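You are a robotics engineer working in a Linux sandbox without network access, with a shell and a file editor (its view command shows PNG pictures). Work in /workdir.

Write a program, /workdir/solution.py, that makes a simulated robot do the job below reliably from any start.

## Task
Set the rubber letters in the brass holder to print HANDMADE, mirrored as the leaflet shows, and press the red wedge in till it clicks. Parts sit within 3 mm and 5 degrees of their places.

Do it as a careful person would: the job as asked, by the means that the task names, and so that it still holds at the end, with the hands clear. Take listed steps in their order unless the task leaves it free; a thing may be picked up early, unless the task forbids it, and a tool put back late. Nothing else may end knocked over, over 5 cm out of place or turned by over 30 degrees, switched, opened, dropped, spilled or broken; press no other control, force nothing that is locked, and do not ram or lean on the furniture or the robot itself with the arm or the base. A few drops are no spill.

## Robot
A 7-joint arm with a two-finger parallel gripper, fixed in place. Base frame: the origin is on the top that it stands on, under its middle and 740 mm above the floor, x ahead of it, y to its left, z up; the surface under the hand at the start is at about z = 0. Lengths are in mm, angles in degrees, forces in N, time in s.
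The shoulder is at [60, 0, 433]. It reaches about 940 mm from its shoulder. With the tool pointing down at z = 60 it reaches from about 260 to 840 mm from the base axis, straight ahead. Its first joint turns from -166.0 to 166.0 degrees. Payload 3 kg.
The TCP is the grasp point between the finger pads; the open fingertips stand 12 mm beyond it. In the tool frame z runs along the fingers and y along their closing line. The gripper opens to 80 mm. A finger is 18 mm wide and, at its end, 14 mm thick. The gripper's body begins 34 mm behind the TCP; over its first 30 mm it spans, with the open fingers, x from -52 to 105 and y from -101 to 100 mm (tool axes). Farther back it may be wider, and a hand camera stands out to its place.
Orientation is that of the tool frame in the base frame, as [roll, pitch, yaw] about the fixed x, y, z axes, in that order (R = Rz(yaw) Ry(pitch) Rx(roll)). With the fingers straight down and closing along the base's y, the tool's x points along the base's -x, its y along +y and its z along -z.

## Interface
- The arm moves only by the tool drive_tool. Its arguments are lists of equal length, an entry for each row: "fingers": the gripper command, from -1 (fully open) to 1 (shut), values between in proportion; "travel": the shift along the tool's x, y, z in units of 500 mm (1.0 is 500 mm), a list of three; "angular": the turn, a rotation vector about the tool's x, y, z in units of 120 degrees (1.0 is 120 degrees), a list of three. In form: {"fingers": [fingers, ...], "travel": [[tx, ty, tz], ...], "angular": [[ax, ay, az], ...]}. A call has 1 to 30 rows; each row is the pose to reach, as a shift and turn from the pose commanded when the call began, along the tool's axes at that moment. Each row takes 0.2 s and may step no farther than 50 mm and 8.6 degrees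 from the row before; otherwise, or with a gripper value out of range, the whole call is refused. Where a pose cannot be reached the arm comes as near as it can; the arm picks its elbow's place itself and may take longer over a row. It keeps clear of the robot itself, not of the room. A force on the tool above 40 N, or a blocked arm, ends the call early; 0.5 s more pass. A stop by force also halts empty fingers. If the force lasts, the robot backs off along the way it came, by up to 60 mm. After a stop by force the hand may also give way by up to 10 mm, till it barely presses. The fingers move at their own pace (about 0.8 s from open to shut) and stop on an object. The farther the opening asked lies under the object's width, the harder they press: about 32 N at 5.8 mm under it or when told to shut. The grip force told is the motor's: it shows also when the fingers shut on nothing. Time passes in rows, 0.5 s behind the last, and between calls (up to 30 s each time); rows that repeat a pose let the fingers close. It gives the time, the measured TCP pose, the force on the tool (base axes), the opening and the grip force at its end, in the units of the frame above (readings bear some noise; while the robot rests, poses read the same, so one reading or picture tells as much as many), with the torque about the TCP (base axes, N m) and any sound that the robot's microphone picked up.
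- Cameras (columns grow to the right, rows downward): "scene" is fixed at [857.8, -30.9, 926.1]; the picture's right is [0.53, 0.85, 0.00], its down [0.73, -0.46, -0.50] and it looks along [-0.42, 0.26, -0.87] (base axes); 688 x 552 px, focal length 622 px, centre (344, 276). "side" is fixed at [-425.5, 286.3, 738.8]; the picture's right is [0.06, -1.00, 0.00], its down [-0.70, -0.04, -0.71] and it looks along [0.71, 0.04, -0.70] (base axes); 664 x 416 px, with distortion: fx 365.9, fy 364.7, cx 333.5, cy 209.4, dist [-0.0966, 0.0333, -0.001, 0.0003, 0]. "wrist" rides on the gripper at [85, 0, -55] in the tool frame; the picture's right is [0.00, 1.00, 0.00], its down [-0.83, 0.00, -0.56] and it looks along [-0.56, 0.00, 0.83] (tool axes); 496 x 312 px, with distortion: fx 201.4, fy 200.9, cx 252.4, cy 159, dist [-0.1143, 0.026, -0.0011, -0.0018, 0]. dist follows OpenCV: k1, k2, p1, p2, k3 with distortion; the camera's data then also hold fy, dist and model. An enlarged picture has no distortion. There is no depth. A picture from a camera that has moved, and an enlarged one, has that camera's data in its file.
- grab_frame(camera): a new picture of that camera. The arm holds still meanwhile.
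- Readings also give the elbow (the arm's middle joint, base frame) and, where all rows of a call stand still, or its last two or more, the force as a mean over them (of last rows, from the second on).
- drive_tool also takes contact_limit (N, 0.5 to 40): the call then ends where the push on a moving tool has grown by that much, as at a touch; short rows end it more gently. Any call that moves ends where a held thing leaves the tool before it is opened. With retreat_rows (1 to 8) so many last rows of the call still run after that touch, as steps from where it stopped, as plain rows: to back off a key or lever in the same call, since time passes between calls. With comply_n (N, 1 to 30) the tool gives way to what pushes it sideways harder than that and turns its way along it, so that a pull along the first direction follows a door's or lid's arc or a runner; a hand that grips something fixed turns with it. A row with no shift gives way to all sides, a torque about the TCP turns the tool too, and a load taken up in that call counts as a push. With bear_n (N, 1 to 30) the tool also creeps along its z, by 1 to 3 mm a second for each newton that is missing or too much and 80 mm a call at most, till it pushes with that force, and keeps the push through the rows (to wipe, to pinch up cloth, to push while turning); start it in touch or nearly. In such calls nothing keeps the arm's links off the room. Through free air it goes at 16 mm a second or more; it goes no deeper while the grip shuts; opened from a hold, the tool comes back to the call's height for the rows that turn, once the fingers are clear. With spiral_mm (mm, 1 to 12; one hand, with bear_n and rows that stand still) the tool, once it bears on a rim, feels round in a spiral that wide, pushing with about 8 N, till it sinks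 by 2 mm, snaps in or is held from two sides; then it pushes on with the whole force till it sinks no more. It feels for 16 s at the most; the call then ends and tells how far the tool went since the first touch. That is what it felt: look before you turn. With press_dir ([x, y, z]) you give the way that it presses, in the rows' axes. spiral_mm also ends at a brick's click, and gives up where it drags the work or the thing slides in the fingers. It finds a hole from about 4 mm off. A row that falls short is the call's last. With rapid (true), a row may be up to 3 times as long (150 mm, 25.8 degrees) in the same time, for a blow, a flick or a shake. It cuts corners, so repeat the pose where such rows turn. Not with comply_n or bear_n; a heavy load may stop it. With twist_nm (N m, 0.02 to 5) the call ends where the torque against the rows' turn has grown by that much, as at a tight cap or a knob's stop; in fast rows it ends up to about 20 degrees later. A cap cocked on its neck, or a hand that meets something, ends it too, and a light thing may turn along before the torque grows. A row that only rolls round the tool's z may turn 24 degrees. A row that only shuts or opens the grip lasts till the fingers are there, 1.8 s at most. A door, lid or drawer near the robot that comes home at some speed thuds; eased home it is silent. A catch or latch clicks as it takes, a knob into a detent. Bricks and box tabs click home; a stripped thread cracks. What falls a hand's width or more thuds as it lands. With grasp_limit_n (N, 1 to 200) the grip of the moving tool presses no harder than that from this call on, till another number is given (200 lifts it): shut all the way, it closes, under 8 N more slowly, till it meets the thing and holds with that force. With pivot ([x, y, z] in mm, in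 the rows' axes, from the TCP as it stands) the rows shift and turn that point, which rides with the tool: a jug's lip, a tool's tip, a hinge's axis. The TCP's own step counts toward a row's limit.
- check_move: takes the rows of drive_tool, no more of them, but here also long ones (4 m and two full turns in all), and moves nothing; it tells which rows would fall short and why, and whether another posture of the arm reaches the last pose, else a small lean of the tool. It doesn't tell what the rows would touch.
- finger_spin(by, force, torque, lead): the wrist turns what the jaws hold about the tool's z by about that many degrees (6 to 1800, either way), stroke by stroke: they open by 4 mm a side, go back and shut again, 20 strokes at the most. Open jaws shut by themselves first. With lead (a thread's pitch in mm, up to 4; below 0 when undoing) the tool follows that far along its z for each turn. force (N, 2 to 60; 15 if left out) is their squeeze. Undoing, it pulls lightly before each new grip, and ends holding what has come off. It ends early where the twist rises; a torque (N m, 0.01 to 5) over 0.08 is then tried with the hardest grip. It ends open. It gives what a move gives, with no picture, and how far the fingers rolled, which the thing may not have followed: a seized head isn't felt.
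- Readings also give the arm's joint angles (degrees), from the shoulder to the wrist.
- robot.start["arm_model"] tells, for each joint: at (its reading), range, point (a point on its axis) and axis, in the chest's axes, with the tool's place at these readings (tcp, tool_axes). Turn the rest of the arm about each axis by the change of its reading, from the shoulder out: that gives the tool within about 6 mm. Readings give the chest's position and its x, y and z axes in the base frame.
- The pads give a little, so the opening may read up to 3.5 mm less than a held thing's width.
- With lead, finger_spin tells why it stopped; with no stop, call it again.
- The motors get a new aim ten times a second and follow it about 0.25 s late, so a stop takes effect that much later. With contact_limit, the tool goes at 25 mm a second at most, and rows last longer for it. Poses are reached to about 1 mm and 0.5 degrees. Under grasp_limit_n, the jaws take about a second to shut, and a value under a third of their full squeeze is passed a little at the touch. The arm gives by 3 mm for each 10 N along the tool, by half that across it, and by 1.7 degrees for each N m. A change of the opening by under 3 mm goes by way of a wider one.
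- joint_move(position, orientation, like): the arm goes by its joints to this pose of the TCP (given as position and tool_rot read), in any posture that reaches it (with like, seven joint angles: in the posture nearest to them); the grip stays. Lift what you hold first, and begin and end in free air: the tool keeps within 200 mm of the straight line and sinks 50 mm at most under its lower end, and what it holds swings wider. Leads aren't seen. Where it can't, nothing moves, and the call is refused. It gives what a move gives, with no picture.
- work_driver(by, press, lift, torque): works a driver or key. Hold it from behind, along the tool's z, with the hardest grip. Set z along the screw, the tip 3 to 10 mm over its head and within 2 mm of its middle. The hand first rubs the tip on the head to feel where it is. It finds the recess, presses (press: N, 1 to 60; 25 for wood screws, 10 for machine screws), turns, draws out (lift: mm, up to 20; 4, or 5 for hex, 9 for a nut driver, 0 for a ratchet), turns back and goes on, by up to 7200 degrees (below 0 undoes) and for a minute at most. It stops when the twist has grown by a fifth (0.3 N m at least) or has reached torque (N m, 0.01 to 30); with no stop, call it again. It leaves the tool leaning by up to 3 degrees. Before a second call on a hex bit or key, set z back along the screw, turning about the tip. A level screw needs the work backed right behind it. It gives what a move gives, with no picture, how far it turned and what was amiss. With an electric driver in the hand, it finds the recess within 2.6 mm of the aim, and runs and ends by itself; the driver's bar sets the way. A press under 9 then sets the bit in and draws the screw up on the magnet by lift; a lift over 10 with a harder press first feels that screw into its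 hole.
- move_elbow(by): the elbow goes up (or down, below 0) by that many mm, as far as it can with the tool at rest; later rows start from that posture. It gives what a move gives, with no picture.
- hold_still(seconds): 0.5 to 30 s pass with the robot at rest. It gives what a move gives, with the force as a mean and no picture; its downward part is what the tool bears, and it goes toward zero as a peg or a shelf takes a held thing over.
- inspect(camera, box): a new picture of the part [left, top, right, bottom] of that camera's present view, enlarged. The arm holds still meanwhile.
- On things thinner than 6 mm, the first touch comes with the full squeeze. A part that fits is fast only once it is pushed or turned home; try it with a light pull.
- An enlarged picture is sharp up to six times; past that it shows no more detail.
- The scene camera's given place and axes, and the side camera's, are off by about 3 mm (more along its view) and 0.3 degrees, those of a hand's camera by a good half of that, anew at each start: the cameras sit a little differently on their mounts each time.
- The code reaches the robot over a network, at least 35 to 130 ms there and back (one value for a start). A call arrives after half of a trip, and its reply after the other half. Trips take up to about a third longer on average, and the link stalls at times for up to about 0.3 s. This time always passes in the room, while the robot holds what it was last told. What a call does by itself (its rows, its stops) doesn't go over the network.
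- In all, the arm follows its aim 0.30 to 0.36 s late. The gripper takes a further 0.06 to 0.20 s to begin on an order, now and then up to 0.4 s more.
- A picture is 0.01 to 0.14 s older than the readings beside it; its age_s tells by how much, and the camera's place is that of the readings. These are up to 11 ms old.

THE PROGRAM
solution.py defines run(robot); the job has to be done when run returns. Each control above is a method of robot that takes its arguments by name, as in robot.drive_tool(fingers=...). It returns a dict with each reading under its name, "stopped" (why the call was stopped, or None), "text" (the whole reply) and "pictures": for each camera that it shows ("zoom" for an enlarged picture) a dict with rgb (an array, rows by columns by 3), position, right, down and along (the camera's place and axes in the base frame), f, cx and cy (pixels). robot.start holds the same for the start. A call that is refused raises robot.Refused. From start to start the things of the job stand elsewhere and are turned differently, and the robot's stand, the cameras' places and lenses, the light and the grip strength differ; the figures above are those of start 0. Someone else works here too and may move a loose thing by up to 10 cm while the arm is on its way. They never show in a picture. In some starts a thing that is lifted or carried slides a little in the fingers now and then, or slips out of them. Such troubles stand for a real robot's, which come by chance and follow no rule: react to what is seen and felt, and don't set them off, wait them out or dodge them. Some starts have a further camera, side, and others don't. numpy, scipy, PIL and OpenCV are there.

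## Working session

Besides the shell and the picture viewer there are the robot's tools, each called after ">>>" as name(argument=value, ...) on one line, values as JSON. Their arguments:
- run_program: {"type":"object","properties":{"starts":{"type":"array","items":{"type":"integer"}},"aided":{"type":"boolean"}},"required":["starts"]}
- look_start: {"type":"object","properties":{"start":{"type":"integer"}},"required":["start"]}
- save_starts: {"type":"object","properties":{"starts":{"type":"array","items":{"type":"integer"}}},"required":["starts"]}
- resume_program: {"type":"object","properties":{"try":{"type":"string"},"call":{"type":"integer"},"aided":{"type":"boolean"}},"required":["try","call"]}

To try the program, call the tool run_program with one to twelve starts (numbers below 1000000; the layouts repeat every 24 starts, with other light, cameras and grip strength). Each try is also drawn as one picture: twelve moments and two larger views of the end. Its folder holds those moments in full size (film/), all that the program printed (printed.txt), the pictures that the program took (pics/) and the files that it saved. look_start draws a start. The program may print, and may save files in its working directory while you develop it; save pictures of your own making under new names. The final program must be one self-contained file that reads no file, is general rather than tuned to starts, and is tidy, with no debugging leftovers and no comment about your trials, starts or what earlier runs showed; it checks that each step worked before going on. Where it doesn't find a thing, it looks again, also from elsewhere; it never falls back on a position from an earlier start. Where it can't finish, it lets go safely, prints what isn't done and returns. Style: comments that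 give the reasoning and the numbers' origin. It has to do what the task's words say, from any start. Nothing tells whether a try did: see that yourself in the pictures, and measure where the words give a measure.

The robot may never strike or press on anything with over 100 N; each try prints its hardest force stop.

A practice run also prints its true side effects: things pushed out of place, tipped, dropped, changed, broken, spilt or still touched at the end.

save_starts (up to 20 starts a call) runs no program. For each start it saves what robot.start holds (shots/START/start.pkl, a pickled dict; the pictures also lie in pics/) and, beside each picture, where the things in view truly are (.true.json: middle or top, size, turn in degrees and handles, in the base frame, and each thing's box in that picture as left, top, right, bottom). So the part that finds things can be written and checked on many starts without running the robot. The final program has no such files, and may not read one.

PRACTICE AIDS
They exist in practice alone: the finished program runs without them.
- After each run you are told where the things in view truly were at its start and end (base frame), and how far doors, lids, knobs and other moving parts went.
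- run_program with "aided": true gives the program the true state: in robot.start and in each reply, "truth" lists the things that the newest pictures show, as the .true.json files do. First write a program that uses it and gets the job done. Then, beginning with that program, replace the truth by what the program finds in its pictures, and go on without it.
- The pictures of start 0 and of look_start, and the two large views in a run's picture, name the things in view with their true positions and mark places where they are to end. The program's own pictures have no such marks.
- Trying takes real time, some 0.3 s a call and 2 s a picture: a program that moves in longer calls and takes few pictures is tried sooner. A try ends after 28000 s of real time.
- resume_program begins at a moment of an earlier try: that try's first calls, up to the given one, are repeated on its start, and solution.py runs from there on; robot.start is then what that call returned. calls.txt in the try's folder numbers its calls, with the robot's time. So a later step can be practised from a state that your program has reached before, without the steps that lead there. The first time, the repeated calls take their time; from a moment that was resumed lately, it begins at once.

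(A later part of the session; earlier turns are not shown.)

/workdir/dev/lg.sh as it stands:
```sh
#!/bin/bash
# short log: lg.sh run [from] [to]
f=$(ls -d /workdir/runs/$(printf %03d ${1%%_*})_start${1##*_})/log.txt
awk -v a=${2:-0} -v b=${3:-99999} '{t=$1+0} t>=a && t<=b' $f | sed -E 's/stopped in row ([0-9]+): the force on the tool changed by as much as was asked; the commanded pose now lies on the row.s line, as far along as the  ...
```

```bash
cd /workdir/dev && W=200 ./lg.sh 18_12 640 1200 | grep -v -E "fit |track_holder -> True|confirm|seated" | cut -c1-200 | head -50
```

```text
 646.4 see -> True #111 <wedge [688.6 405.9 6.6] up[-1.0, 0.0, 0.3] n4 > truth wedge err [-0.4 -0.1 0.6]
 670.1 set_down (<wedge [688.6 405.9 6.6] up[-1.0, 0.0, 0.3] n4 >, Grip(w20 [ -8.9 -0.1 15.5 -154.9 0. -91.7] J[ 52. 71. -26. 61. 12. 57. 107.]), Place([ 379.4 191.6 22.5 -5.9 -0.6 -167.9] False))
 678.4 STOP touch r12 [389.6, 193.7, 35.7] [0.1, 0.8, 0.0] 19.4 []
 685.4 see -> True #114 <wedge? [372.2 192. 23.1] up[0.0, -0.1, 1.0] n1 > truth wedge err [13.2 5. 17.1]
 697.3 see -> True #115 <wedge? [359.7 187.3 6.5] up[-1.0, 0.0, 0.3] n1 > truth wedge err [0.7 0.3 0.5]
 702.4 see -> True #116 <wedge? [359.9 187.4 6.5] up[-1.0, 0.0, 0.3] n2 > truth wedge err [0.9 0.4 0.5]
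 707.5 see -> True #117 <wedge [359.2 187.5 6.5] up[-1.0, 0.0, 0.3] n3 > truth wedge err [0.2 0.5 0.5]
 707.5 take (<wedge [359.2 187.5 6.5] up[-1.0, 0.0, 0.3] n3 >, Grip(w20 [ -6.5 0. 15. 155.9 0 90. ] J[ 81. 33. -30. 146. 142. 8. -97.]))
 726.0 see -> True #119 <wedge [358.8 187.2 6.5] up[-1.0, 0.0, 0.3] n4 > truth wedge err [-0.2 0.2 0.5]
 732.2 see -> True #120 <wedge [358.8 187.1 6.5] up[-1.0, 0.0, 0.3] n5 > truth wedge err [-0.2 0.1 0.5]
 758.5 set_down (<wedge [358.8 187.1 6.5] up[-1.0, 0.0, 0.3] n5 >, Grip(w20 [ -6.2 0.2 17.2 155.3 0. 91. ] J[ 81. 33. -30. 146. 142. 8. -97.]), Place([ 407.2 135.5 22.5 -5.9 -0.6 -167.9] False))
 766.9 STOP touch r12 [414.5, 137.1, 37.5] [0.4, 0.1, 0.5] 19.3 []
 774.0 see -> True #123 <wedge? [401.8 132.6 22.9] up[0.0, 0.1, 1.0] n1 > truth wedge err [14.8 0.6 16.9]
 786.7 see -> True #124 <wedge? [388.3 131.5 6.7] up[-1.0, 0.0, 0.3] n1 > truth wedge err [ 1.3 -0.5 0.7]
 798.6 see -> True #125 <wedge? [387.5 131.5 6.8] up[-1.0, 0.0, 0.3] n2 > truth wedge err [ 0.5 -0.5 0.8]
 804.9 see -> True #126 <wedge [387.1 131.4 6.8] up[-1.0, 0.0, 0.3] n3 > truth wedge err [ 0.1 -0.6 0.8]
 804.9 take (<wedge [387.1 131.4 6.8] up[-1.0, 0.0, 0.3] n3 >, Grip(w20 [ -8.5 0. 15. -155.9 0 -90. ] J[ 61. 29. -25. 147. 143. 10. -113.]))
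 823.2 see -> True #128 <wedge [386.9 131.5 6.8] up[-1.0, 0.0, 0.3] n4 > truth wedge err [-0.1 -0.5 0.8]
 829.9 see -> True #129 <wedge [387. 131.5 6.6] up[-1.0, 0.0, 0.3] n5 > truth wedge err [ 0. -0.5 0.6]
 856.3 set_down (<wedge [387. 131.5 6.6] up[-1.0, 0.0, 0.3] n5 >, Grip(w20 [-10.5 -0.4 16.3 155.3 0. 91. ] J[ 61. 29. -25. 147. 143. 10. -113.]), Place([ 407.1 107.5 22.5 -5.9 -0.6 -167.9] False))
 864.3 STOP touch r11 [418.7, 110.4, 37.4] [-0.4, 0.5, 0.7] 19.3 []
 870.7 see -> True #132 <wedge? [403.8 105.7 34.4] up[0.1, -0.1, 1.0] n1 > truth wedge err [15.8 2.7 28.4]
 882.0 see -> True #133 <wedge? [388.7 103. 6.7] up[-1.0, 0.0, 0.2] n1 > truth wedge err [ 0.7 0 0.7]
 886.1 see -> True #134 <wedge? [388.6 102.9 6.8] up[-1.0, 0.0, 0.2] n2 > truth wedge err [ 0.6 -0.1 0.8]
 891.8 see -> True #135 <wedge [388.4 102.8 6.8] up[-1.0, 0.0, 0.2] n3 > truth wedge err [ 0.4 -0.2 0.8]
 891.8 take (<wedge [388.4 102.8 6.8] up[-1.0, 0.0, 0.2] n3 >, Grip(w20 [ -8.5 0 15. -155.9 0 -90. ] J[ 56. 28. -25. 149. 144. 12. -122.]))
 906.2 see -> True #137 <wedge [387.8 103. 6.7] up[-1.0, 0.0, 0.3] n4 > truth wedge err [-0.2 0. 0.7]
 913.1 see -> True #138 <wedge [387.7 103.1 6.6] up[-1.0, 0.0, 0.3] n5 > truth wedge err [-0.3 0.1 0.6]
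 939.0 set_down (<wedge [387.7 103.1 6.6] up[-1.0, 0.0, 0.3] n5 >, Grip(w20 [ -9.2 -0.2 17. 155.2 0. 91.2] J[ 56. 28. -25. 149. 144. 12. -122.]), Place([ 407.1 107.5 22.5 -5.9 -0.6 -167.9] False))
 947.3 STOP touch r12 [416.7, 109.4, 36.7] [-0.1, 0.4, 0.4] 19.4 []
 953.7 see -> True #141 <wedge? [390.2 103.4 7.6] up[-1.0, 0.1, 0.3] n1 > truth wedge err [0.2 0.4 1.6]
 966.0 see -> True #142 <wedge [390.2 103.1 6.7] up[-1.0, 0.0, 0.3] n2 > truth wedge err [0.2 0.1 0.7]
 966.0 take (<wedge [390.2 103.1 6.7] up[-1.0, 0.0, 0.3] n2 >, Grip(w20 [ -8.5 0 15. -155.9 0 -90. ] J[ 55. 28. -24. 148. 144. 11. -122.]))
 980.0 see -> True #144 <wedge [389.8 103.2 6.7] up[-1.0, 0.0, 0.3] n3 > truth wedge err [-0.2 0.2 0.7]
 987.0 see -> True #145 <wedge [389.8 103.3 6.5] up[-1.0, 0.0, 0.3] n4 > truth wedge err [-0.2 0.3 0.5]
1012.7 set_down (<wedge [389.8 103.3 6.5] up[-1.0, 0.0, 0.3] n4 >, Grip(w20 [ -8.5 0.2 16.6 -155.2 0. -91.2] J[ 55. 28. -24. 148. 144. 11. -122.]), Place([ 407.1 107.5 22.5 -5.9 -0.6 -167.9] False))
1020.9 STOP touch r12 [415.5, 109.8, 37.2] [0.2, -0.5, 0.4] 19.3 []
1027.3 see -> True #148 <wedge? [402.4 108.3 23. ] up[0.1, 0.0, 1.0] n1 > truth wedge err [16.4 5.3 17. ]
1038.4 see -> False #149 <wedge? [402.4 108.3 23. ] up[0.1, 0.0, 1.0] n1 > truth wedge err [16.4 5.3 17. ]
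1038.4 take_stock ()
1038.4 search ([402.4 108.3 0. ], ., 130)
1043.8 search -> True 
1050.7 see -> True #152 <wedge [386.2 102.9 6.7] up[-1.0, 0.0, 0.3] n2 > truth wedge err [ 0.2 -0.1 0.7]
1050.7 take (<wedge [386.2 102.9 6.7] up[-1.0, 0.0, 0.3] n2 >, Grip(w20 [ -8.5 0. 15. -155.9 0 -90. ] J[ 57. 28. -25. 149. 144. 11. -121.]))
1064.5 see -> True #154 <wedge [385.7 103. 6.7] up[-1.0, 0.0, 0.3] n3 > truth wedge err [-0.3 0. 0.7]
1070.3 see -> True #155 <wedge [385.5 103. 6.6] up[-1.0, 0.0, 0.3] n4 > truth wedge err [-0.5 0. 0.6]
1096.5 set_down (<wedge [385.5 103. 6.6] up[-1.0, 0.0, 0.3] n4 >, Grip(w20 [ -7.7 -0.1 16.1 -155.3 0 -91. ] J[ 57. 28. -25. 149. 144. 11. -121.]), Place([ 407.1 107.5 22.5 -5.9 -0.6 -167.9] False))
1104.6 STOP touch r11 [415.4, 108.2, 36.8] [-0.2, -0.4, 0.5] 19.1 []
1111.8 see -> True #158 <wedge? [402.3 104.3 29.1] up[0.0, 0.1, 1.0] n1 > truth wedge err [14.3 2.3 23.1]
1124.3 see -> True #159 <wedge? [388.6 101.7 6.7] up[-1.0, 0.0, 0.3] n1 > truth wedge err [ 0.6 -0.3 0.7]
```

```bash
cd /workdir && wc -l src/*.py && ls runs | tail -30 && cat dev/lg.sh && cat dev/build.sh
```

```text
   179 src/10_base.py
    86 src/20_leaflet.py
   194 src/30_fit.py
   293 src/40_parts.py
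   379 src/50_arm.py
   319 src/60_bench.py
   282 src/70_plan.py
   352 src/80_job.py
  2084 total
009_start1
010_start14
011_start19
012_start19
013_start19
014_start0
014_start14
014_start3
015_start3
016_start0
017_start0
017_start13
017_start14
017_start2
017_start3
017_start5
017_start6
017_start7
018_start1
018_start10
018_start11
018_start12
018_start13
018_start15
018_start23
018_start3
018_start4
018_start5
018_start8
018_start9
#!/bin/bash
# short log: lg.sh run [from] [to]
f=$(ls -d /workdir/runs/$(printf %03d ${1%%_*})_start${1##*_})/log.txt
awk -v a=${2:-0} -v b=${3:-99999} '{t=$1+0} t>=a && t<=b' $f | sed -E 's/stopped in row ([0-9]+): the force on the tool changed by as much as was asked; the commanded pose now lies on the row.s line, as far along as the tool got/touch r\1/; s/ +/ /g; s/ \[\[[^J]*J/ J/g; s/-0\. /0 /g; s/-0\.0,/0,/g' | grep -v -E "${SKIP:-^ ?[0-9.]+ (study|bring|insert \(|see_hold|place|grip|advance|confirm \(|seated \(|look|examine|take ->|find_holder)}" | cut -c1-${W:-170}
#!/bin/bash
# usage: build.sh [extra files]; concatenates src and the extras into solution.py
cd /workdir; cat src/*.py "$@" > solution.py; python3 -m py_compile solution.py
```

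```bash
cd /workdir && cat src/80_job.py
```

```text
# ---------------------------------------------------------------------------------------------
# The job
# ---------------------------------------------------------------------------------------------

def squared(held):
    """A piece's pose in the hand once the pads lie flat on it: centred, with an axis along the closing line."""
    axis = held[:3, np.abs(held[1, :3]).argmax()]
    align = Rotation.align_vectors([(0, np.sign(axis[1]), 0)], [axis])[0].as_matrix()
    return pose(held[:3, 3] * (1, 0, 1), align @ held[:3, :3])


class Job:
    """The steps of the leaflet, each taken from what the bench shows at that moment."""

    def __init__(self, robot):
        self.arm = Arm(robot)
        self.bench = self.planner = None
        self.clicked = False

    def survey(self):
        """Finds the leaflet, which gives the room; then the holder, the camera's true place and the pieces."""
        arm = self.arm
        views = [View(picture) for picture in arm.robot.start["pictures"].values()]
        leaflet, score = locate_leaflet(views)
        for _ in range(3):
            # The leaflet correlates by 0.55 and more, a wrong place by under 0.4.
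            if score < 0.45:
                arm.move(shift(z=20) @ arm.tool @ turn("z", -80), contact_limit=5)
                views.append(arm.frame())
                leaflet, score = locate_leaflet(views)
        if score < 0.45:
            raise Stuck("the leaflet was not found")
        # The leaflet may stand 7 degrees askew, so till the wall is measured it is kept 30 mm farther off.
        arm.room, near = Room(arm.kinematics, leaflet, leaflet @ shift(y=-30)), []
        for x in (-120, 120):
            azimuths = [heading(-leaflet[:3, 1]) + off for off in (-20, 0, 20)]
            if arm.look_from(apply(leaflet, (x, 20, 90)), 380, (40, 55), azimuths):
                near.append(arm.frame())
        closer, score = locate_leaflet(near, leaflet) if near else (leaflet, 0)
        leaflet = closer if score > 0.45 else leaflet
        arm.room = Room(arm.kinematics, leaflet, square_to_wall(views + near, leaflet, arm.room.screens))
        self.bench = Bench(arm)
        self.planner = Planner(self.bench)
        for _ in range(3):
            self.bench.find_holder()
            if self.bench.calibrate():
                break
        self.bench.take_stock()

    def leave(self, tool, shifts):
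        """Backs out along a way from a tool pose."""
        for step in shifts:
            if not self.arm.move(pose(step) @ tool, 6, contact_limit=8):
                self.arm.move(pose(step) @ tool, 3, contact_limit=15)

    def take(self, piece, grip):
        """Grips a piece and lifts it, looking again on the way down; gives the grip as it came out, or None."""
        arm, bench, planned, known = self.arm, self.bench, piece.pose, (piece.name, piece.oriented)
        arm.grip(grip.width + PLAY)
        shifts, tool = grip.way.shifts, planned @ inverse(grip.held)
        if not arm.travel(grip.way.joints):
            self.planner.failures.append(tool)
            return None
        bench.look()
        for other in list(bench.loose):
            if other is not piece and length(other.centre - piece.centre) < 65 and not other.seen_closely:
                bench.see(other)
        for level in reversed(range(len(shifts))):
            free = piece in bench.loose and arm.move(pose(shifts[level]) @ tool, 6, contact_limit=5)
            if free:
                bench.see(piece)
            elif piece in bench.loose:
                self.planner.failures.append(tool)
            distance, angle = apart(planned, piece.pose)
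            fresh = piece.pose @ inverse(grip.held)
            room = self.planner.crowding(fresh, [grip.width + PLAY], bench.obstacles(piece), least=0.3)
            if not (free and piece in bench.loose and distance < 6 and angle < 8 and np.isfinite(room[0])
                    and (not known[1] or known == (piece.name, piece.oriented))):
                self.leave(tool, shifts[level:])
                return None
            tool = fresh
        arm.move(pose(shifts[0]) @ tool, 3, contact_limit=5)
        arm.move(tool, 2, contact_limit=4)
        if apart(arm.tool, tool)[0] > 2.5:
            # A finger has met something unseen: the next plan keeps both off where they are now.
            tips = [arm.tool @ turn("z", side) @ shift(y=grip.width / 2 + PLAY / 2) for side in (0, 180)]
            bench.bumps += [box(tip, (-9, 0, FINGERTIP), (9, 14, FINGERTIP + 6)) for tip in tips]
        elif arm.grip(0) > EMPTY:
            held = inverse(arm.tool) @ piece.pose
            # The pads square the piece up, unless it jams by its edges as it stood.
            if not grip.askew or arm.reply["opening"] < 2 * np.abs(squared(held)[1, :3]) @ piece.shape.half + 1.5:
                held = squared(held)
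            arm.load = (held, piece.shape.half)
            bench.loose.remove(piece)
            self.leave(arm.tool, shifts)
            return grip._replace(held=held)
        self.planner.failures.append(tool)
        arm.grip(grip.width + PLAY)
        self.leave(tool, shifts)
        return None

    def see_hold(self, piece, grip):
        """The grip with the piece as it now sits in the fingers, where it may have slid."""
        arm, held = self.arm, grip.held
        if arm.load is None or apart(held, squared(held))[1] > 1:
            return grip
        arm.load = None  # it must not hide itself
        view, axes = arm.zoom(apply(arm.tool @ held, piece.shape.vertices), 12), arm.tool[:3, :3]

        def refit(step):
            start = arm.tool @ shift(step[0], 0, step[1]) @ turn("y", step[2]) @ held
            return fit([view], piece.shape, start, (2, 0.3, 2, 0.3, 4, 0.3), axes, (2.5, 1.6, 1, 0.7, 0.5))

        T, share = refit((0, 0, 0))
        if share < 0.8:
            steps = itertools.product((0, -5, 5), (0, 5, 10), (0, -12, 12, -25, 25))
            T, share = max([(T, share + 0.08)] + [refit(step) for step in steps], key=lambda entry: entry[1])
        if share > 0.5:
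            # The piece is in the middle of the fingers. What it seems to be off is the camera's error,
            # which is in the holder's pose as well, and cancels if it is kept.
            held = inverse(arm.tool) @ T
            held = shift(y=np.clip(held[1, 3], -1.5, 1.5)) @ squared(held)
        arm.load = (held, piece.shape.half)
        return grip._replace(held=held)

    def bring(self, piece, grip, slot):
        """Takes the piece in the hand to its slot, or to a spot on the bench, and lets go of it there."""
        arm, bench, planner = self.arm, self.bench, self.planner
        back = Place(piece.pose, grip.way, False)
        for attempt in range(7):
            slot = slot if attempt < 4 else None
            place = planner.place(piece, grip, slot) or back
            if place.in_slot and arm.load is not None:
                # Above a slot the hand hides the holder's ends, so it is measured on the way there.
                bench.find_holder(1 if grip.held[0, 0] > 0 else -1)
                place = planner.place(piece, grip, slot) or back
            holder, arrived = bench.holder, arm.load is not None and arm.travel(place.way.joints)
            if arm.load is None:
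                bench.lost = arm.drops[-1]
                return
            if not arrived:
                planner.failures.append(place.pose @ inverse(grip.held))
                continue
            bench.look()
            grip = self.see_hold(piece, grip)
            if not place.in_slot:
                if place is back or planner.spot_free(piece, grip, place):
                    return self.set_down(piece, grip, place)
            elif planner.blockers(slot):
                slot = None
            elif bench.holder is holder and planner.slot_place(piece, grip.held, grip.width, slot, 0.2):
                if self.insert(piece, grip, slot, place.way):
                    return
                slot = slot if bench.check_row() and attempt == 0 else None
        raise Stuck("no place to set a piece down could be reached")

    def release(self, piece, grip, way, floors):
        """Opens the fingers, backs out and counts the piece as loose where it was let go."""
        arm, bench, tool = self.arm, self.bench, self.arm.tool
        if arm.load is None:
            bench.lost = arm.drops[-1]
        else:
            piece.put(tool @ grip.held, floors)
            bench.loose.append(piece)
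        arm.load = None
        arm.grip(grip.width + PLAY)
        self.leave(tool, way.shifts)

    def set_down(self, piece, grip, place):
        """Lowers a piece till it touches the bench."""
        tool = place.pose @ inverse(grip.held)
        if all(self.arm.move(pose(step) @ tool, 6, contact_limit=4) for step in [*place.way.shifts[::-1], 8 * UP]):
            self.arm.move(shift(z=-8) @ tool, 1, contact_limit=2.5)
        self.release(piece, grip, place.way, ON_BENCH)
        if piece in self.bench.loose:
            self.bench.see(piece)

    def insert(self, piece, grip, slot, way):
        """Lowers a piece into the channel a little beyond its slot, slides it up to the row and seats it.

        False if it found no way in and is still held.
        """
        arm, target = self.arm, self.bench.holder @ slot

        def at(x, y, z):
            return target @ shift(x, y, z) @ inverse(grip.held)

        def offset():
            return (inverse(target) @ arm.tool @ grip.held)[:3, 3]

        # The foot is at the row's top 36 mm up and at the rim 16 mm up. The channel has 0.4 mm of play
        # a side and the foot a chamfer of 1 mm, so tries that far apart leave no gap between them.
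        arm.move(at(2.5, 0, 42), 6, contact_limit=5)
        for x, y in ((2.5, 0), (2.5, 1), (2.5, -1), (4, 2), (4, -2), (5.5, 0), (5.5, 1), (5.5, -1)):
            arm.move(at(x, y, max(offset()[2], 20)), 2, contact_limit=5)
            if arm.move(at(x, y, 20), 2, contact_limit=4):
                arm.settle(at(x, y, 20))
                arm.move(at(x, y, 8), 1.5, contact_limit=5)
            if arm.load is None or offset()[2] < 11:
                break
            arm.move(shift(z=4) @ arm.tool, 2)
        else:
            self.leave(at(*offset()[:2], 0), way.shifts)
            return False
        if arm.load is not None:
            if not arm.move(at(-1.2, *offset()[1:]), 0.6, contact_limit=2.5):
                arm.move(at(*(offset() + (0.4, 0, 0))))
            heard = len(arm.sounds)
            arm.move(at(*offset()[:2], -3), 1, contact_limit=5)
            if piece.shape is WEDGE:
                self.press(heard, 20)
        self.release(piece, grip, way, ON_HOLDER)
        return True

    def press(self, heard, force):
        """Pushes straight down, with that force at the most, till the wedge clicks."""
        arm = self.arm
        for _ in range(12):
            self.clicked |= any("snap" in sound or "click" in sound for sound in arm.sounds[heard:])
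            if self.clicked or abs(arm.reply["force"][2]) > force:
                return
            arm.move(shift(z=-2) @ arm.tool, 0.7)

    def press_wedge(self, wedge, slot):
        """Presses the wedge in with the shut fingers' tips."""
        arm = self.arm
        for tilt, yaw in itertools.product((0, 15, 30, -15), (0, 180)):
            held = inverse(shift(z=WEDGE.half[2] + 4) @ tool_down(yaw, tilt) @ shift(z=-FINGERTIP))
            place = self.planner.slot_place(wedge, held, 0, slot, 0.2)
            if place and arm.grip(0) < EMPTY and arm.travel(place.way.joints):
                heard, tool = len(arm.sounds), place.pose @ inverse(held)
                arm.move(pose(place.way.shifts[-1]) @ tool, 6, contact_limit=4)
                arm.move(shift(z=-6) @ tool, 2, contact_limit=4)
                self.press(heard, 30)
                self.leave(tool, place.way.shifts)
                return

    def drag_holder(self):
        """Draws the holder a little away from what leaves the hand no room at a slot."""
        arm, bench = self.arm, self.bench
        bench.find_holder()
        plan = None if self.planner.slots_roomy(bench.holder) else self.planner.holder_drag()
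        if plan is None:
            return
        (grip, drag), planned = plan, bench.holder
        tool = planned @ inverse(grip.held)
        arm.grip(grip.width + PLAY)
        if arm.travel(grip.way.joints):
            bench.look()
            if bench.holder is planned and arm.move(tool, 2, contact_limit=4) and abs(arm.grip(0) - grip.width) < 4:
                # The holder weighs 10 N, and sticks and slips at up to about twice that.
                any(arm.move(pose(drag) @ tool, 1, contact_limit=25) for _ in range(2))
                bench.set_holder(pose((arm.tool - tool)[:3, 3] * (1, 1, 0)) @ bench.holder)
            arm.grip(grip.width + PLAY)
            self.leave(arm.tool, grip.way.shifts)
        bench.find_holder()

    def confirm(self, piece):
        """Adds a piece that is about in the next slot to the row, if a look finds it seated."""
        bench, step = self.bench, len(self.bench.placed)
        if piece.shape is WEDGE and not self.clicked:
            self.press_wedge(piece, STEPS[step][1])
        bench.loose.remove(piece)
        bench.placed.append(piece)
        seated = bench.seated(step) or bench.look_at_holder((270, 90), STEPS[step][1][0, 3]) and bench.seated(step)
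        bench.placed.pop()
        if seated and (piece.shape is LETTER or self.clicked):
            bench.placed.append(seated)
            return True
        bench.loose.append(piece)
        return False

    def advance(self):
        """Does the next thing towards filling the first empty slot."""
        bench, planner = self.bench, self.planner
        name, slot = STEPS[len(bench.placed)]
        if name in bench.missing():
            bench.take_stock()
        wanted = sorted((piece for piece in bench.loose if piece.name == name),
                        key=lambda piece: length(piece.centre - (bench.holder @ slot)[:3, 3]))
        if wanted and length(apply(inverse(bench.holder @ slot), wanted[0].centre) * (1, 1, 0.3)) < 6:
            if self.confirm(wanted[0]):
                # The wedge locks the row, so the row is checked before it and once more after it.
                if len(bench.placed) >= len(STEPS) - 1:
                    bench.check_row()
                return
            if self.clicked:
                raise Stuck("the wedge has clicked, but it doesn't show in its place")
        if not planner.slots_roomy(bench.holder):
            self.drag_holder()
        # Only pieces of the job are moved; one that is upright and unnamed may be a spare letter.
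        needed = [piece for piece in bench.loose if piece.name in dict(STEPS)] + bench.unread()
        blockers = [piece for piece in planner.blockers(slot) if piece not in wanted[:1]]
        aside = [piece for piece in needed if piece not in wanted
                 and (piece.name is None and name in bench.missing()
                      or any(length(piece.centre - other.centre) < 80 for other in wanted))]
        if not blockers + wanted + aside:
            raise Stuck(f"{name} was not found")
        for piece in blockers + wanted + aside:
            bench.study(piece)
            aim = slot if piece.name == name and piece.oriented and not blockers else None
            grip = piece in bench.loose and planner.grip(piece, aim)
            if grip:
                grip = self.take(piece, grip)
                if grip:
                    self.bring(piece, grip, aim)
                return
        # Nothing can be gripped as things are known: what was only suspected is dropped, and all is seen anew.
        bench.bumps, bench.doubts = [], []
        for piece in blockers + wanted:
            if piece in bench.loose and self.arm.look_from(piece.centre, 200, (70, 55, 40)):
                bench.look()
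                if piece in bench.loose:
                    bench.see(piece)

    def work(self):
        self.survey()
        tries = collections.Counter()
        while len(self.bench.placed) < len(STEPS):
            step = len(self.bench.placed)
            tries[step] += 1
            # A piece that lies on its side takes three moves and a check; the rest is for mishaps.
            if tries[step] > 20:
                raise Stuck(f"{STEPS[step][0]} could not be set")
            if self.clicked and step < len(STEPS) - 1:
                raise Stuck("the wedge has locked a row that isn't right")
            self.advance()

    def stand_back(self):
        """Sets down whatever is still held, straight below, and ends with the hand open and high."""
        arm = self.arm
        if arm.load is not None:
            top = arm.tool
            arm.move(pose(top[:3, 3] * (1, 1, 0), top[:3, :3]), 2, contact_limit=3)
            arm.load = None
            arm.grip(arm.reply["opening"] + PLAY)
            arm.move(top, 6, contact_limit=8)
        if self.bench is not None and self.bench.holder is not None:
            arm.look_from(self.bench.holder[:3, 3], 340, (70, 56))
            arm.grip(80)


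def run(robot):
    job = Job(robot)
    try:
        job.work()
        print("HANDMADE is set, and the wedge has clicked in.")
    except Stuck as reason:
        done = len(job.bench.placed) if job.bench else 0
        print(f"Not finished: {reason}. Not done: {', '.join(name for name, _ in STEPS[done:])}.")
    job.stand_back()
```

```bash
cd /workdir && cat src/70_plan.py
```

```text
# ---------------------------------------------------------------------------------------------
# Choosing grips and places
# ---------------------------------------------------------------------------------------------

PAD = np.mgrid[-8:9:2.0, 0:1, -7:12:2.0].reshape(3, -1).T  # the pad's face, in cells of 4 mm2
PLAY = 12  # the fingers open by this much more than a piece is wide
LOW, HIGH = 28, 72  # the fingers are clear of a piece 28 mm back; at 72 mm all is clear of the parts

# How the closing line may be turned from square to a piece, about the upright and out of the level.
# A lean of 29 degrees reaches the farthest before the hand's end comes down on the bench.
SQUARE = [(0, 0)]
SKEWED = [(skew, 0) for skew in (15, -15, 30, -30, 45)]
LEANING = list(itertools.product((0, 15, -15), (15, -15, 29, -29)))

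# A way leads from a pose into free air: shifts from that pose, and the posture at the last of them.
Way = collections.namedtuple("Way", "shifts joints")
Grip = collections.namedtuple("Grip", "held width way askew")
Place = collections.namedtuple("Place", "pose way in_slot")


def grips(shape, T, turns=SQUARE):
    """Ways to hold a piece, for each closing line: its width, and tool poses with tilts and costs.

    The fingers close across two faces, or askew to them, and the hand tilts about the closing line.
    """
    faces, axes = ConvexHull(shape.vertices).equations, np.vstack([np.eye(3), -np.eye(3)])
    for across in axes[np.abs(axes @ T[2, :3]) < 0.6]:
        down = min(axes[axes @ across == 0], key=lambda axis: axis @ T[2, :3])
        square = pose(rot=np.c_[np.cross(across, down), across, down])
        half = np.abs(square[:3, :3].T @ shape.half)
        offsets = [(u, 0, w - half[2]) for u in (0, 2, -2, 4, -4, 6, -6, 9, -9, 12, -12, 15, -15)
                   for w in range(-7, 8, 2) if abs(u) < half[0]]
        tilts = np.repeat([-40, -30, -20, -10, 0, 10, 20, 30, 40, 45, 50], len(offsets))
        tools = np.tile(np.eye(4), (len(tilts), 1, 1))
        tools[:, :3, :3] = Rotation.from_rotvec(np.outer(tilts, (0, 1, 0)), degrees=True).as_matrix()
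        tools[:, :3, 3] = np.resize(offsets, (len(tilts), 3))
        sides = shape.vertices @ across
        pads = [riding(square @ tools, PAD + (0, y, 0)) for y in (sides.min() + 0.5, sides.max() - 0.5)]
        area = 4.0 * np.all([(faces[:, :3] @ pad.transpose(0, 2, 1) + faces[:, 3:]).max(1) < 0 for pad in pads], 0).sum(1)
        # The hand's body and its camera must not touch the piece either.
        good = (area > 60) & (least_gap(riding(square @ tools, HAND[HAND[:, 2] > -61]),
                                        [(np.eye(4), shape.half)], 8.0) > 6)
        costs = 4000 / np.maximum(area, 1) + 0.2 * np.abs(tilts) + 0.2 * np.abs(tools[:, 0, 3])
        for skew, lean in turns:
            frame = square @ turn("z", skew) @ turn("x", lean)
            # A lean lifts one finger, which still has to reach over the piece's edge.
            keep = good & (area > 6 * abs(lean))
            yield (2 * np.abs(frame[:3, 1]) @ shape.half, T @ frame @ tools[keep], tilts[keep],
                   costs[keep] + 0.3 * (abs(skew) + abs(lean)))


def resting(shape, rest, at=np.zeros(3), yaw=0.0):
    """The pose of a shape that rests on the bench."""
    return pose(at * (1, 1, 0) - UP * apply(rest, shape.vertices)[:, 2].min()) @ turn("z", yaw) @ rest


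def rests_for(piece):
    """The rests to set a piece down in: upright if the grip allows; else lying, for another go.

    The wedge stands on a narrow tip and falls over at 4 degrees to its slope, but only at 15 to
    its flat side, so it is set down leaning that way.
    """
    if piece.shape is WEDGE:
        return turn("y", -4), [rest for rest, _ in RESTS[WEDGE] if abs(rest[2, 2]) < 0.9]
    return np.eye(4), [turn("y", 90) @ turn("z", roll) for roll in range(0, 360, 90)]


class Planner:
    """Weighs grips and places by how much room they leave. All costs are on one scale."""

    def __init__(self, bench):
        self.bench, self.arm, self.room = bench, bench.arm, bench.room
        self.kinematics = self.arm.kinematics
        self.failures = []  # tool poses where a move or a grip has failed

    def crowding(self, tools, openings, obstacles=None, level=0.0, least=1.2):
        """A cost for each tool pose for being near things; infinite under the least gap.

        Where the bench isn't known to be bare there may be a board, with rims up to 18 mm. With no
        obstacles given, the pose is weighed as if on an endless bare bench.
        """
        tools = np.reshape(tools, (-1, 4, 4))
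        fingers = riding(tools, np.vstack([finger_points(opening) for opening in openings]))
        hand = riding(tools, HAND)
        heights, things = hand[..., 2].copy(), []
        if obstacles is not None:
            low = heights < 40
            heights[low] -= 18 * ~self.bench.is_bare(hand[low])
            things = obstacles + STAND + self.room.walls
        finger_gap = np.minimum(least_gap(fingers, things, 15.0), fingers[..., 2].min(1) - level)
        # The hand's points are far enough apart for a corner to reach 3 mm between them.
        hand_gap = np.minimum(least_gap(hand, things, 40.0) - 3, heights.min(1))
        free = (finger_gap > least) & (hand_gap > least)
        costs = 20 / np.maximum(finger_gap, 0.1) + 60 / np.maximum(hand_gap, 0.1)
        for failed in self.failures if obstacles is not None else []:
            costs += 30 * np.exp(-(length(hand - apply(failed, HAND)).max(1) / 25) ** 2)
        return np.where(free, costs, np.inf)

    def way_out(self, tool, joints, width, obstacles, load, straight=False):
        """A way from a tool pose into free air, both with open fingers and with the load; or None.

        It is straight up if it can be; else it first leads back, and away from the plate or the wall.
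        """
        spots = apply(load[0], skin(-load[1], load[1], 7))
        lowest = apply(tool, np.vstack([HAND, finger_points(width), spots]))[:, 2].min()
        across, back, at = tool[:3, 1], -tool[:3, 2], tool[:3, 3] * (1, 1, 0) + 90 * UP
        away = np.array([gap_to(PLATE, at + step) - gap_to(PLATE, at - step) for step in np.eye(3)]) * (1, 1, 0)
        asides = [[far * way] for far in (50, 100) for way in (away / (length(away) + 1e-9), -self.room.frame[:3, 1])]
        ways = itertools.product((UP, back, back * (1, 1, 0) + 0.2 * UP), [[]] + asides)
        for first, aside in [(UP, [])] if straight else ways:
            first = first - across * (first @ across)
            shifts = list(np.cumsum([LOW * first / length(first)] + aside, 0))
            shifts += [shifts[-1] + UP * max(HIGH - lowest - shifts[-1][2], 15)]
            line = np.vstack([np.linspace(a, b, 6) for a, b in zip([np.zeros(3)] + shifts, shifts)])
            tools = np.array([pose(step) @ tool for step in line])
            if (np.isinf(self.crowding(tools, [width + PLAY], obstacles + moved(tool, [load]), least=0.2)).any()
                    or least_gap(riding(tools, spots), obstacles + STAND + self.room.walls)[1:].min() < -2.5):
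                continue
            postures, reached = self.kinematics.follow(tools, joints, 20)
            if (reached.all() and np.abs(np.diff(postures, axis=0)).max() < 20
                    and self.room.arm_gap(postures).min() > 5):
                return Way(shifts, postures[-1])
        return None

    def slot_place(self, piece, held, width, slot, least):
        """The slot as a place for a piece held so, or None. It is entered from straight above."""
        target, obstacles = self.bench.holder @ slot, self.bench.obstacles(piece)
        tool = target @ inverse(held)
        if abs(held[1, 1]) < 0.98 or np.isinf(self.crowding(tool, [width, width + PLAY], obstacles, least=least)[0]):
            return None
        for joints in self.room.postures(tool):
            way = self.way_out(tool, joints, width, obstacles, (held, piece.shape.half), straight=True)
            if way:
                return Place(target, way, True)
        return None

    def spots(self, piece):
        """Bare spots where the hand can work from all sides: roomy ones on the piece's way first."""
        room = cv2.distanceTransform(self.bench.bare.astype(np.uint8), cv2.DIST_L2, 5)[::7, ::7] * self.bench.CELL
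        spots, room = self.bench.cells[::7, ::7][room > 20], room[room > 20]
        reach = length((spots - self.kinematics.points[0])[:, :2])
        good = (reach > 360) & (reach < 740) & self.room.on_bench(spots, 60)
        good &= least_gap(spots[:, None] + 10 * UP, self.bench.obstacles(piece), 100.0) > 55
        good &= least_gap(spots[:, None] + 90 * UP, STAND + self.room.walls, 200.0) > 135
        costs = length(spots - piece.centre) + length(spots - self.bench.holder[:3, 3]) - 2 * room.clip(0, 60)
        return spots[good][np.argsort(costs[good])][:90]

    def next_grips(self, piece, rest):
        """The grip that stands a piece up from a lying rest where nothing is in the way, if any."""
        lying, upright = resting(piece.shape, rest), resting(piece.shape, rests_for(piece)[0])
        options = []
        for width, tools, _, costs in grips(piece.shape, lying) if abs(rest[2, 2]) < 0.7 else []:
            costs = costs + self.crowding(tools, [width]) + self.crowding(upright @ inverse(lying) @ tools, [width])
            options += [(cost, inverse(tool) @ lying) for cost, tool in zip(costs, tools) if np.isfinite(cost)]
        return [held for _, held in sorted(options, key=lambda entry: entry[0])[:1]]

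    def bench_place(self, piece, held, width, rest, joints, least):
        """A bare spot to set a piece down in a rest, with room to take it up again; or None."""
        if np.isinf(self.crowding(resting(piece.shape, rest) @ inverse(held), [width], least=least)[0]):
            return None
        spots, obstacles = self.spots(piece), self.bench.obstacles(piece)
        helds = self.next_grips(piece, rest) + [held]
        for first in range(0, len(spots), 15):
            targets = np.array([resting(piece.shape, rest, at, yaw)
                                for at in spots[first:first + 15] for yaw in range(0, 360, 24)])
            costs = sum(self.crowding(targets @ inverse(each), [width + PLAY], obstacles, least=least) for each in helds)
            for each in helds:
                targets, costs = targets[np.isfinite(costs)], costs[np.isfinite(costs)]
                postures, reached = self.room.solve(targets @ inverse(each))
                costs = np.where(reached, costs + self.kinematics.strain(postures), np.inf)
            costs += 0.1 * length(postures - joints)
            for i in [i for i in np.argsort(costs) if reached[i]][:5]:
                way = self.way_out(targets[i] @ inverse(held), postures[i], width, obstacles, (held, piece.shape.half))
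                if way:
                    return Place(targets[i], way, False)
        return None

    def spot_free(self, piece, grip, place):
        """Whether a place on the bench still suits, after a look at it and at the piece in the hand."""
        obstacles = self.bench.obstacles(piece)
        room = self.crowding(place.pose @ inverse(grip.held), [grip.width + PLAY], obstacles, least=0.2)
        return np.isfinite(room[0]) and least_gap(place.pose[None, None, :3, 3], obstacles)[0] > 30

    def place(self, piece, grip, slot):
        """Where the piece in the hand goes: to its slot, or else down on the bench; None if nowhere."""
        upright, lying = rests_for(piece)
        place = slot is not None and not grip.askew and self.slot_place(piece, grip.held, grip.width, slot, 0.2)
        lying.sort(key=lambda rest: -rest[2, :3] @ piece.pose[2, :3])
        for rest in [upright] + lying + [pose(rot=piece.pose[:3, :3])]:
            place = place or self.bench_place(piece, grip.held, grip.width, rest, self.arm.joints, 0.5)
        return place or None

    def grip(self, piece, slot):
        """The best grip for the farthest aim that a piece can be taken to in one go, or None."""
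        obstacles = self.bench.obstacles(piece)
        (upright, lying), present = rests_for(piece), pose(rot=piece.pose[:3, :3])
        aims = [[None]] * (slot is not None) + [[upright], lying, [present]]
        for turns in (SQUARE, SKEWED, LEANING):
            lines = []
            for width, tools, tilts, costs in grips(piece.shape, piece.pose, turns):
                costs = costs + self.crowding(tools, [width, width + PLAY], obstacles, piece.level)
                # At the end of the reach every millimetre towards the shoulder counts.
                costs += 2 * np.maximum(length(tools[:, :3, 3] - self.kinematics.points[0]) - 900, 0)
                free = np.isfinite(costs)
                if free.any():
                    lines.append((width, tools[free], tilts[free], costs[free]))
            for rests in aims if turns is SQUARE else [[present]]:
                grip = self.grip_for(piece, lines, rests, slot, turns is not SQUARE)
                if grip:
                    return grip
        return None

    def grip_for(self, piece, lines, rests, slot, askew):
        """The best of these grips that also fits at one of the rests; no rest stands for the slot."""
        obstacles, options = self.bench.obstacles(piece), []
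        for (width, tools, tilts, costs), rest in itertools.product(lines, rests):
            target = self.bench.holder @ slot if rest is None else resting(piece.shape, rest)
            ends = target @ inverse(piece.pose) @ tools
            if abs(ends[0, 2, 1]) > 0.6 or (rest is None and abs(ends[0, :3, 1] @ target[:3, 1]) < 0.98):
                continue
            costs = costs + self.crowding(ends, [width, width + PLAY], obstacles if rest is None else None)
            for tilt in np.unique(tilts[np.isfinite(costs)]):
                i = np.argmin(np.where(tilts == tilt, costs, np.inf))
                options.append((costs[i], width, tools[i], ends[i], rest))
        if not options:
            return None
        costs, _, tools, ends, _ = zip(*options)
        postures, reached = self.room.solve(tools)
        costs = costs + self.kinematics.strain(postures) + 0.02 * length(postures - self.arm.joints)
        if rests[0] is None:
            finals, there = self.room.solve(ends)
            costs, reached = costs + self.kinematics.strain(finals), reached & there
        for i in [i for i in np.argsort(costs) if reached[i]][:12]:
            _, width, tool, _, rest = options[i]
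            held = inverse(tool) @ piece.pose
            way = self.way_out(tool, postures[i], width, obstacles, (held, piece.shape.half))
            if way and (self.slot_place(piece, held, width, slot, 1.2) if rest is None else
                        self.bench_place(piece, held, width, rest, way.joints, 1.2)):
                return Grip(held, width, way, askew)
        return None

    def blockers(self, slot):
        """The loose pieces where a piece and the fingers round it go down to a slot."""
        at = self.bench.holder @ shift(slot[0, 3])
        zone = [box(at, (-9, -9, 9), (22, 9, 100)), box(at, (-14, -44, 27), (18, 44, 100))]
        return [piece for piece in self.bench.loose
                if least_gap(apply(piece.pose, skin(-piece.shape.half, piece.shape.half, 5))[None], zone)[0] < 0]

    def slots_roomy(self, holder):
        """Whether the stand, the walls and the arm's reach leave the hand 5 mm at each empty slot."""
        slots = [slot for _, slot in STEPS[len(self.bench.placed):]]
        tools = np.array([holder @ slot @ shift(z=14) @ tool_down(yaw, tilt)
                          for slot in slots for yaw in (0, 180) for tilt in (-15, 0, 15, 30)])
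        good = np.isfinite(self.crowding(tools, [20 + PLAY], [], least=5))
        if good.reshape(len(slots), -1).any(1).all():
            good[good] = self.room.solve(tools[good])[1]
        return good.reshape(len(slots), -1).any(1).all()

    def holder_drag(self):
        """The shortest free drag that gives all slots room: a grip on the holder's walls, and the shift."""
        bench, holder = self.bench, self.bench.holder
        outline = apply(holder, skin((-100, -22, 5), (100, 22, 5), 8))
        footprint = box(holder, (-100, -22, 0), (100, 22, 25))
        others = [piece.box for piece in bench.loose] + STAND + self.room.walls
        tools = np.array([holder @ shift(x, 0, 24) @ tool_down(yaw, tilt)
                          for x in (0, 30, -30, 60, -60) for tilt in (0, 15) for yaw in (0, 180)])
        tools = tools[np.isfinite(self.crowding(tools, [38 + PLAY], bench.obstacles()))]
        for far, angle in itertools.product((15, 30, 45, 70, 100), range(0, 360, 30)):
            drag = apply(turn("z", angle), (far, 0, 0))
            swept = np.vstack([outline + drag * share for share in np.linspace(0, 1, 5)])
            # The chart has no bare cells right next to the holder's own edges.
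            if (least_gap(swept[None], others)[0] < 5 or not bench.is_bare(swept[gap_to(footprint, swept) > 22]).all()
                    or not self.slots_roomy(pose(drag) @ holder)):
                continue
            for tool in tools[np.isfinite(self.crowding(pose(drag) @ tools, [38 + PLAY], others))]:
                for joints in self.room.postures(tool):
                    postures, reached = self.kinematics.follow(
                        [pose(step) @ tool for step in (drag, drag + HIGH * UP, HIGH * UP)], joints, 20)
                    if reached.all():
                        return Grip(inverse(tool) @ holder, 38, Way([LOW * UP, HIGH * UP], postures[-1]), False), drag
        return None
```

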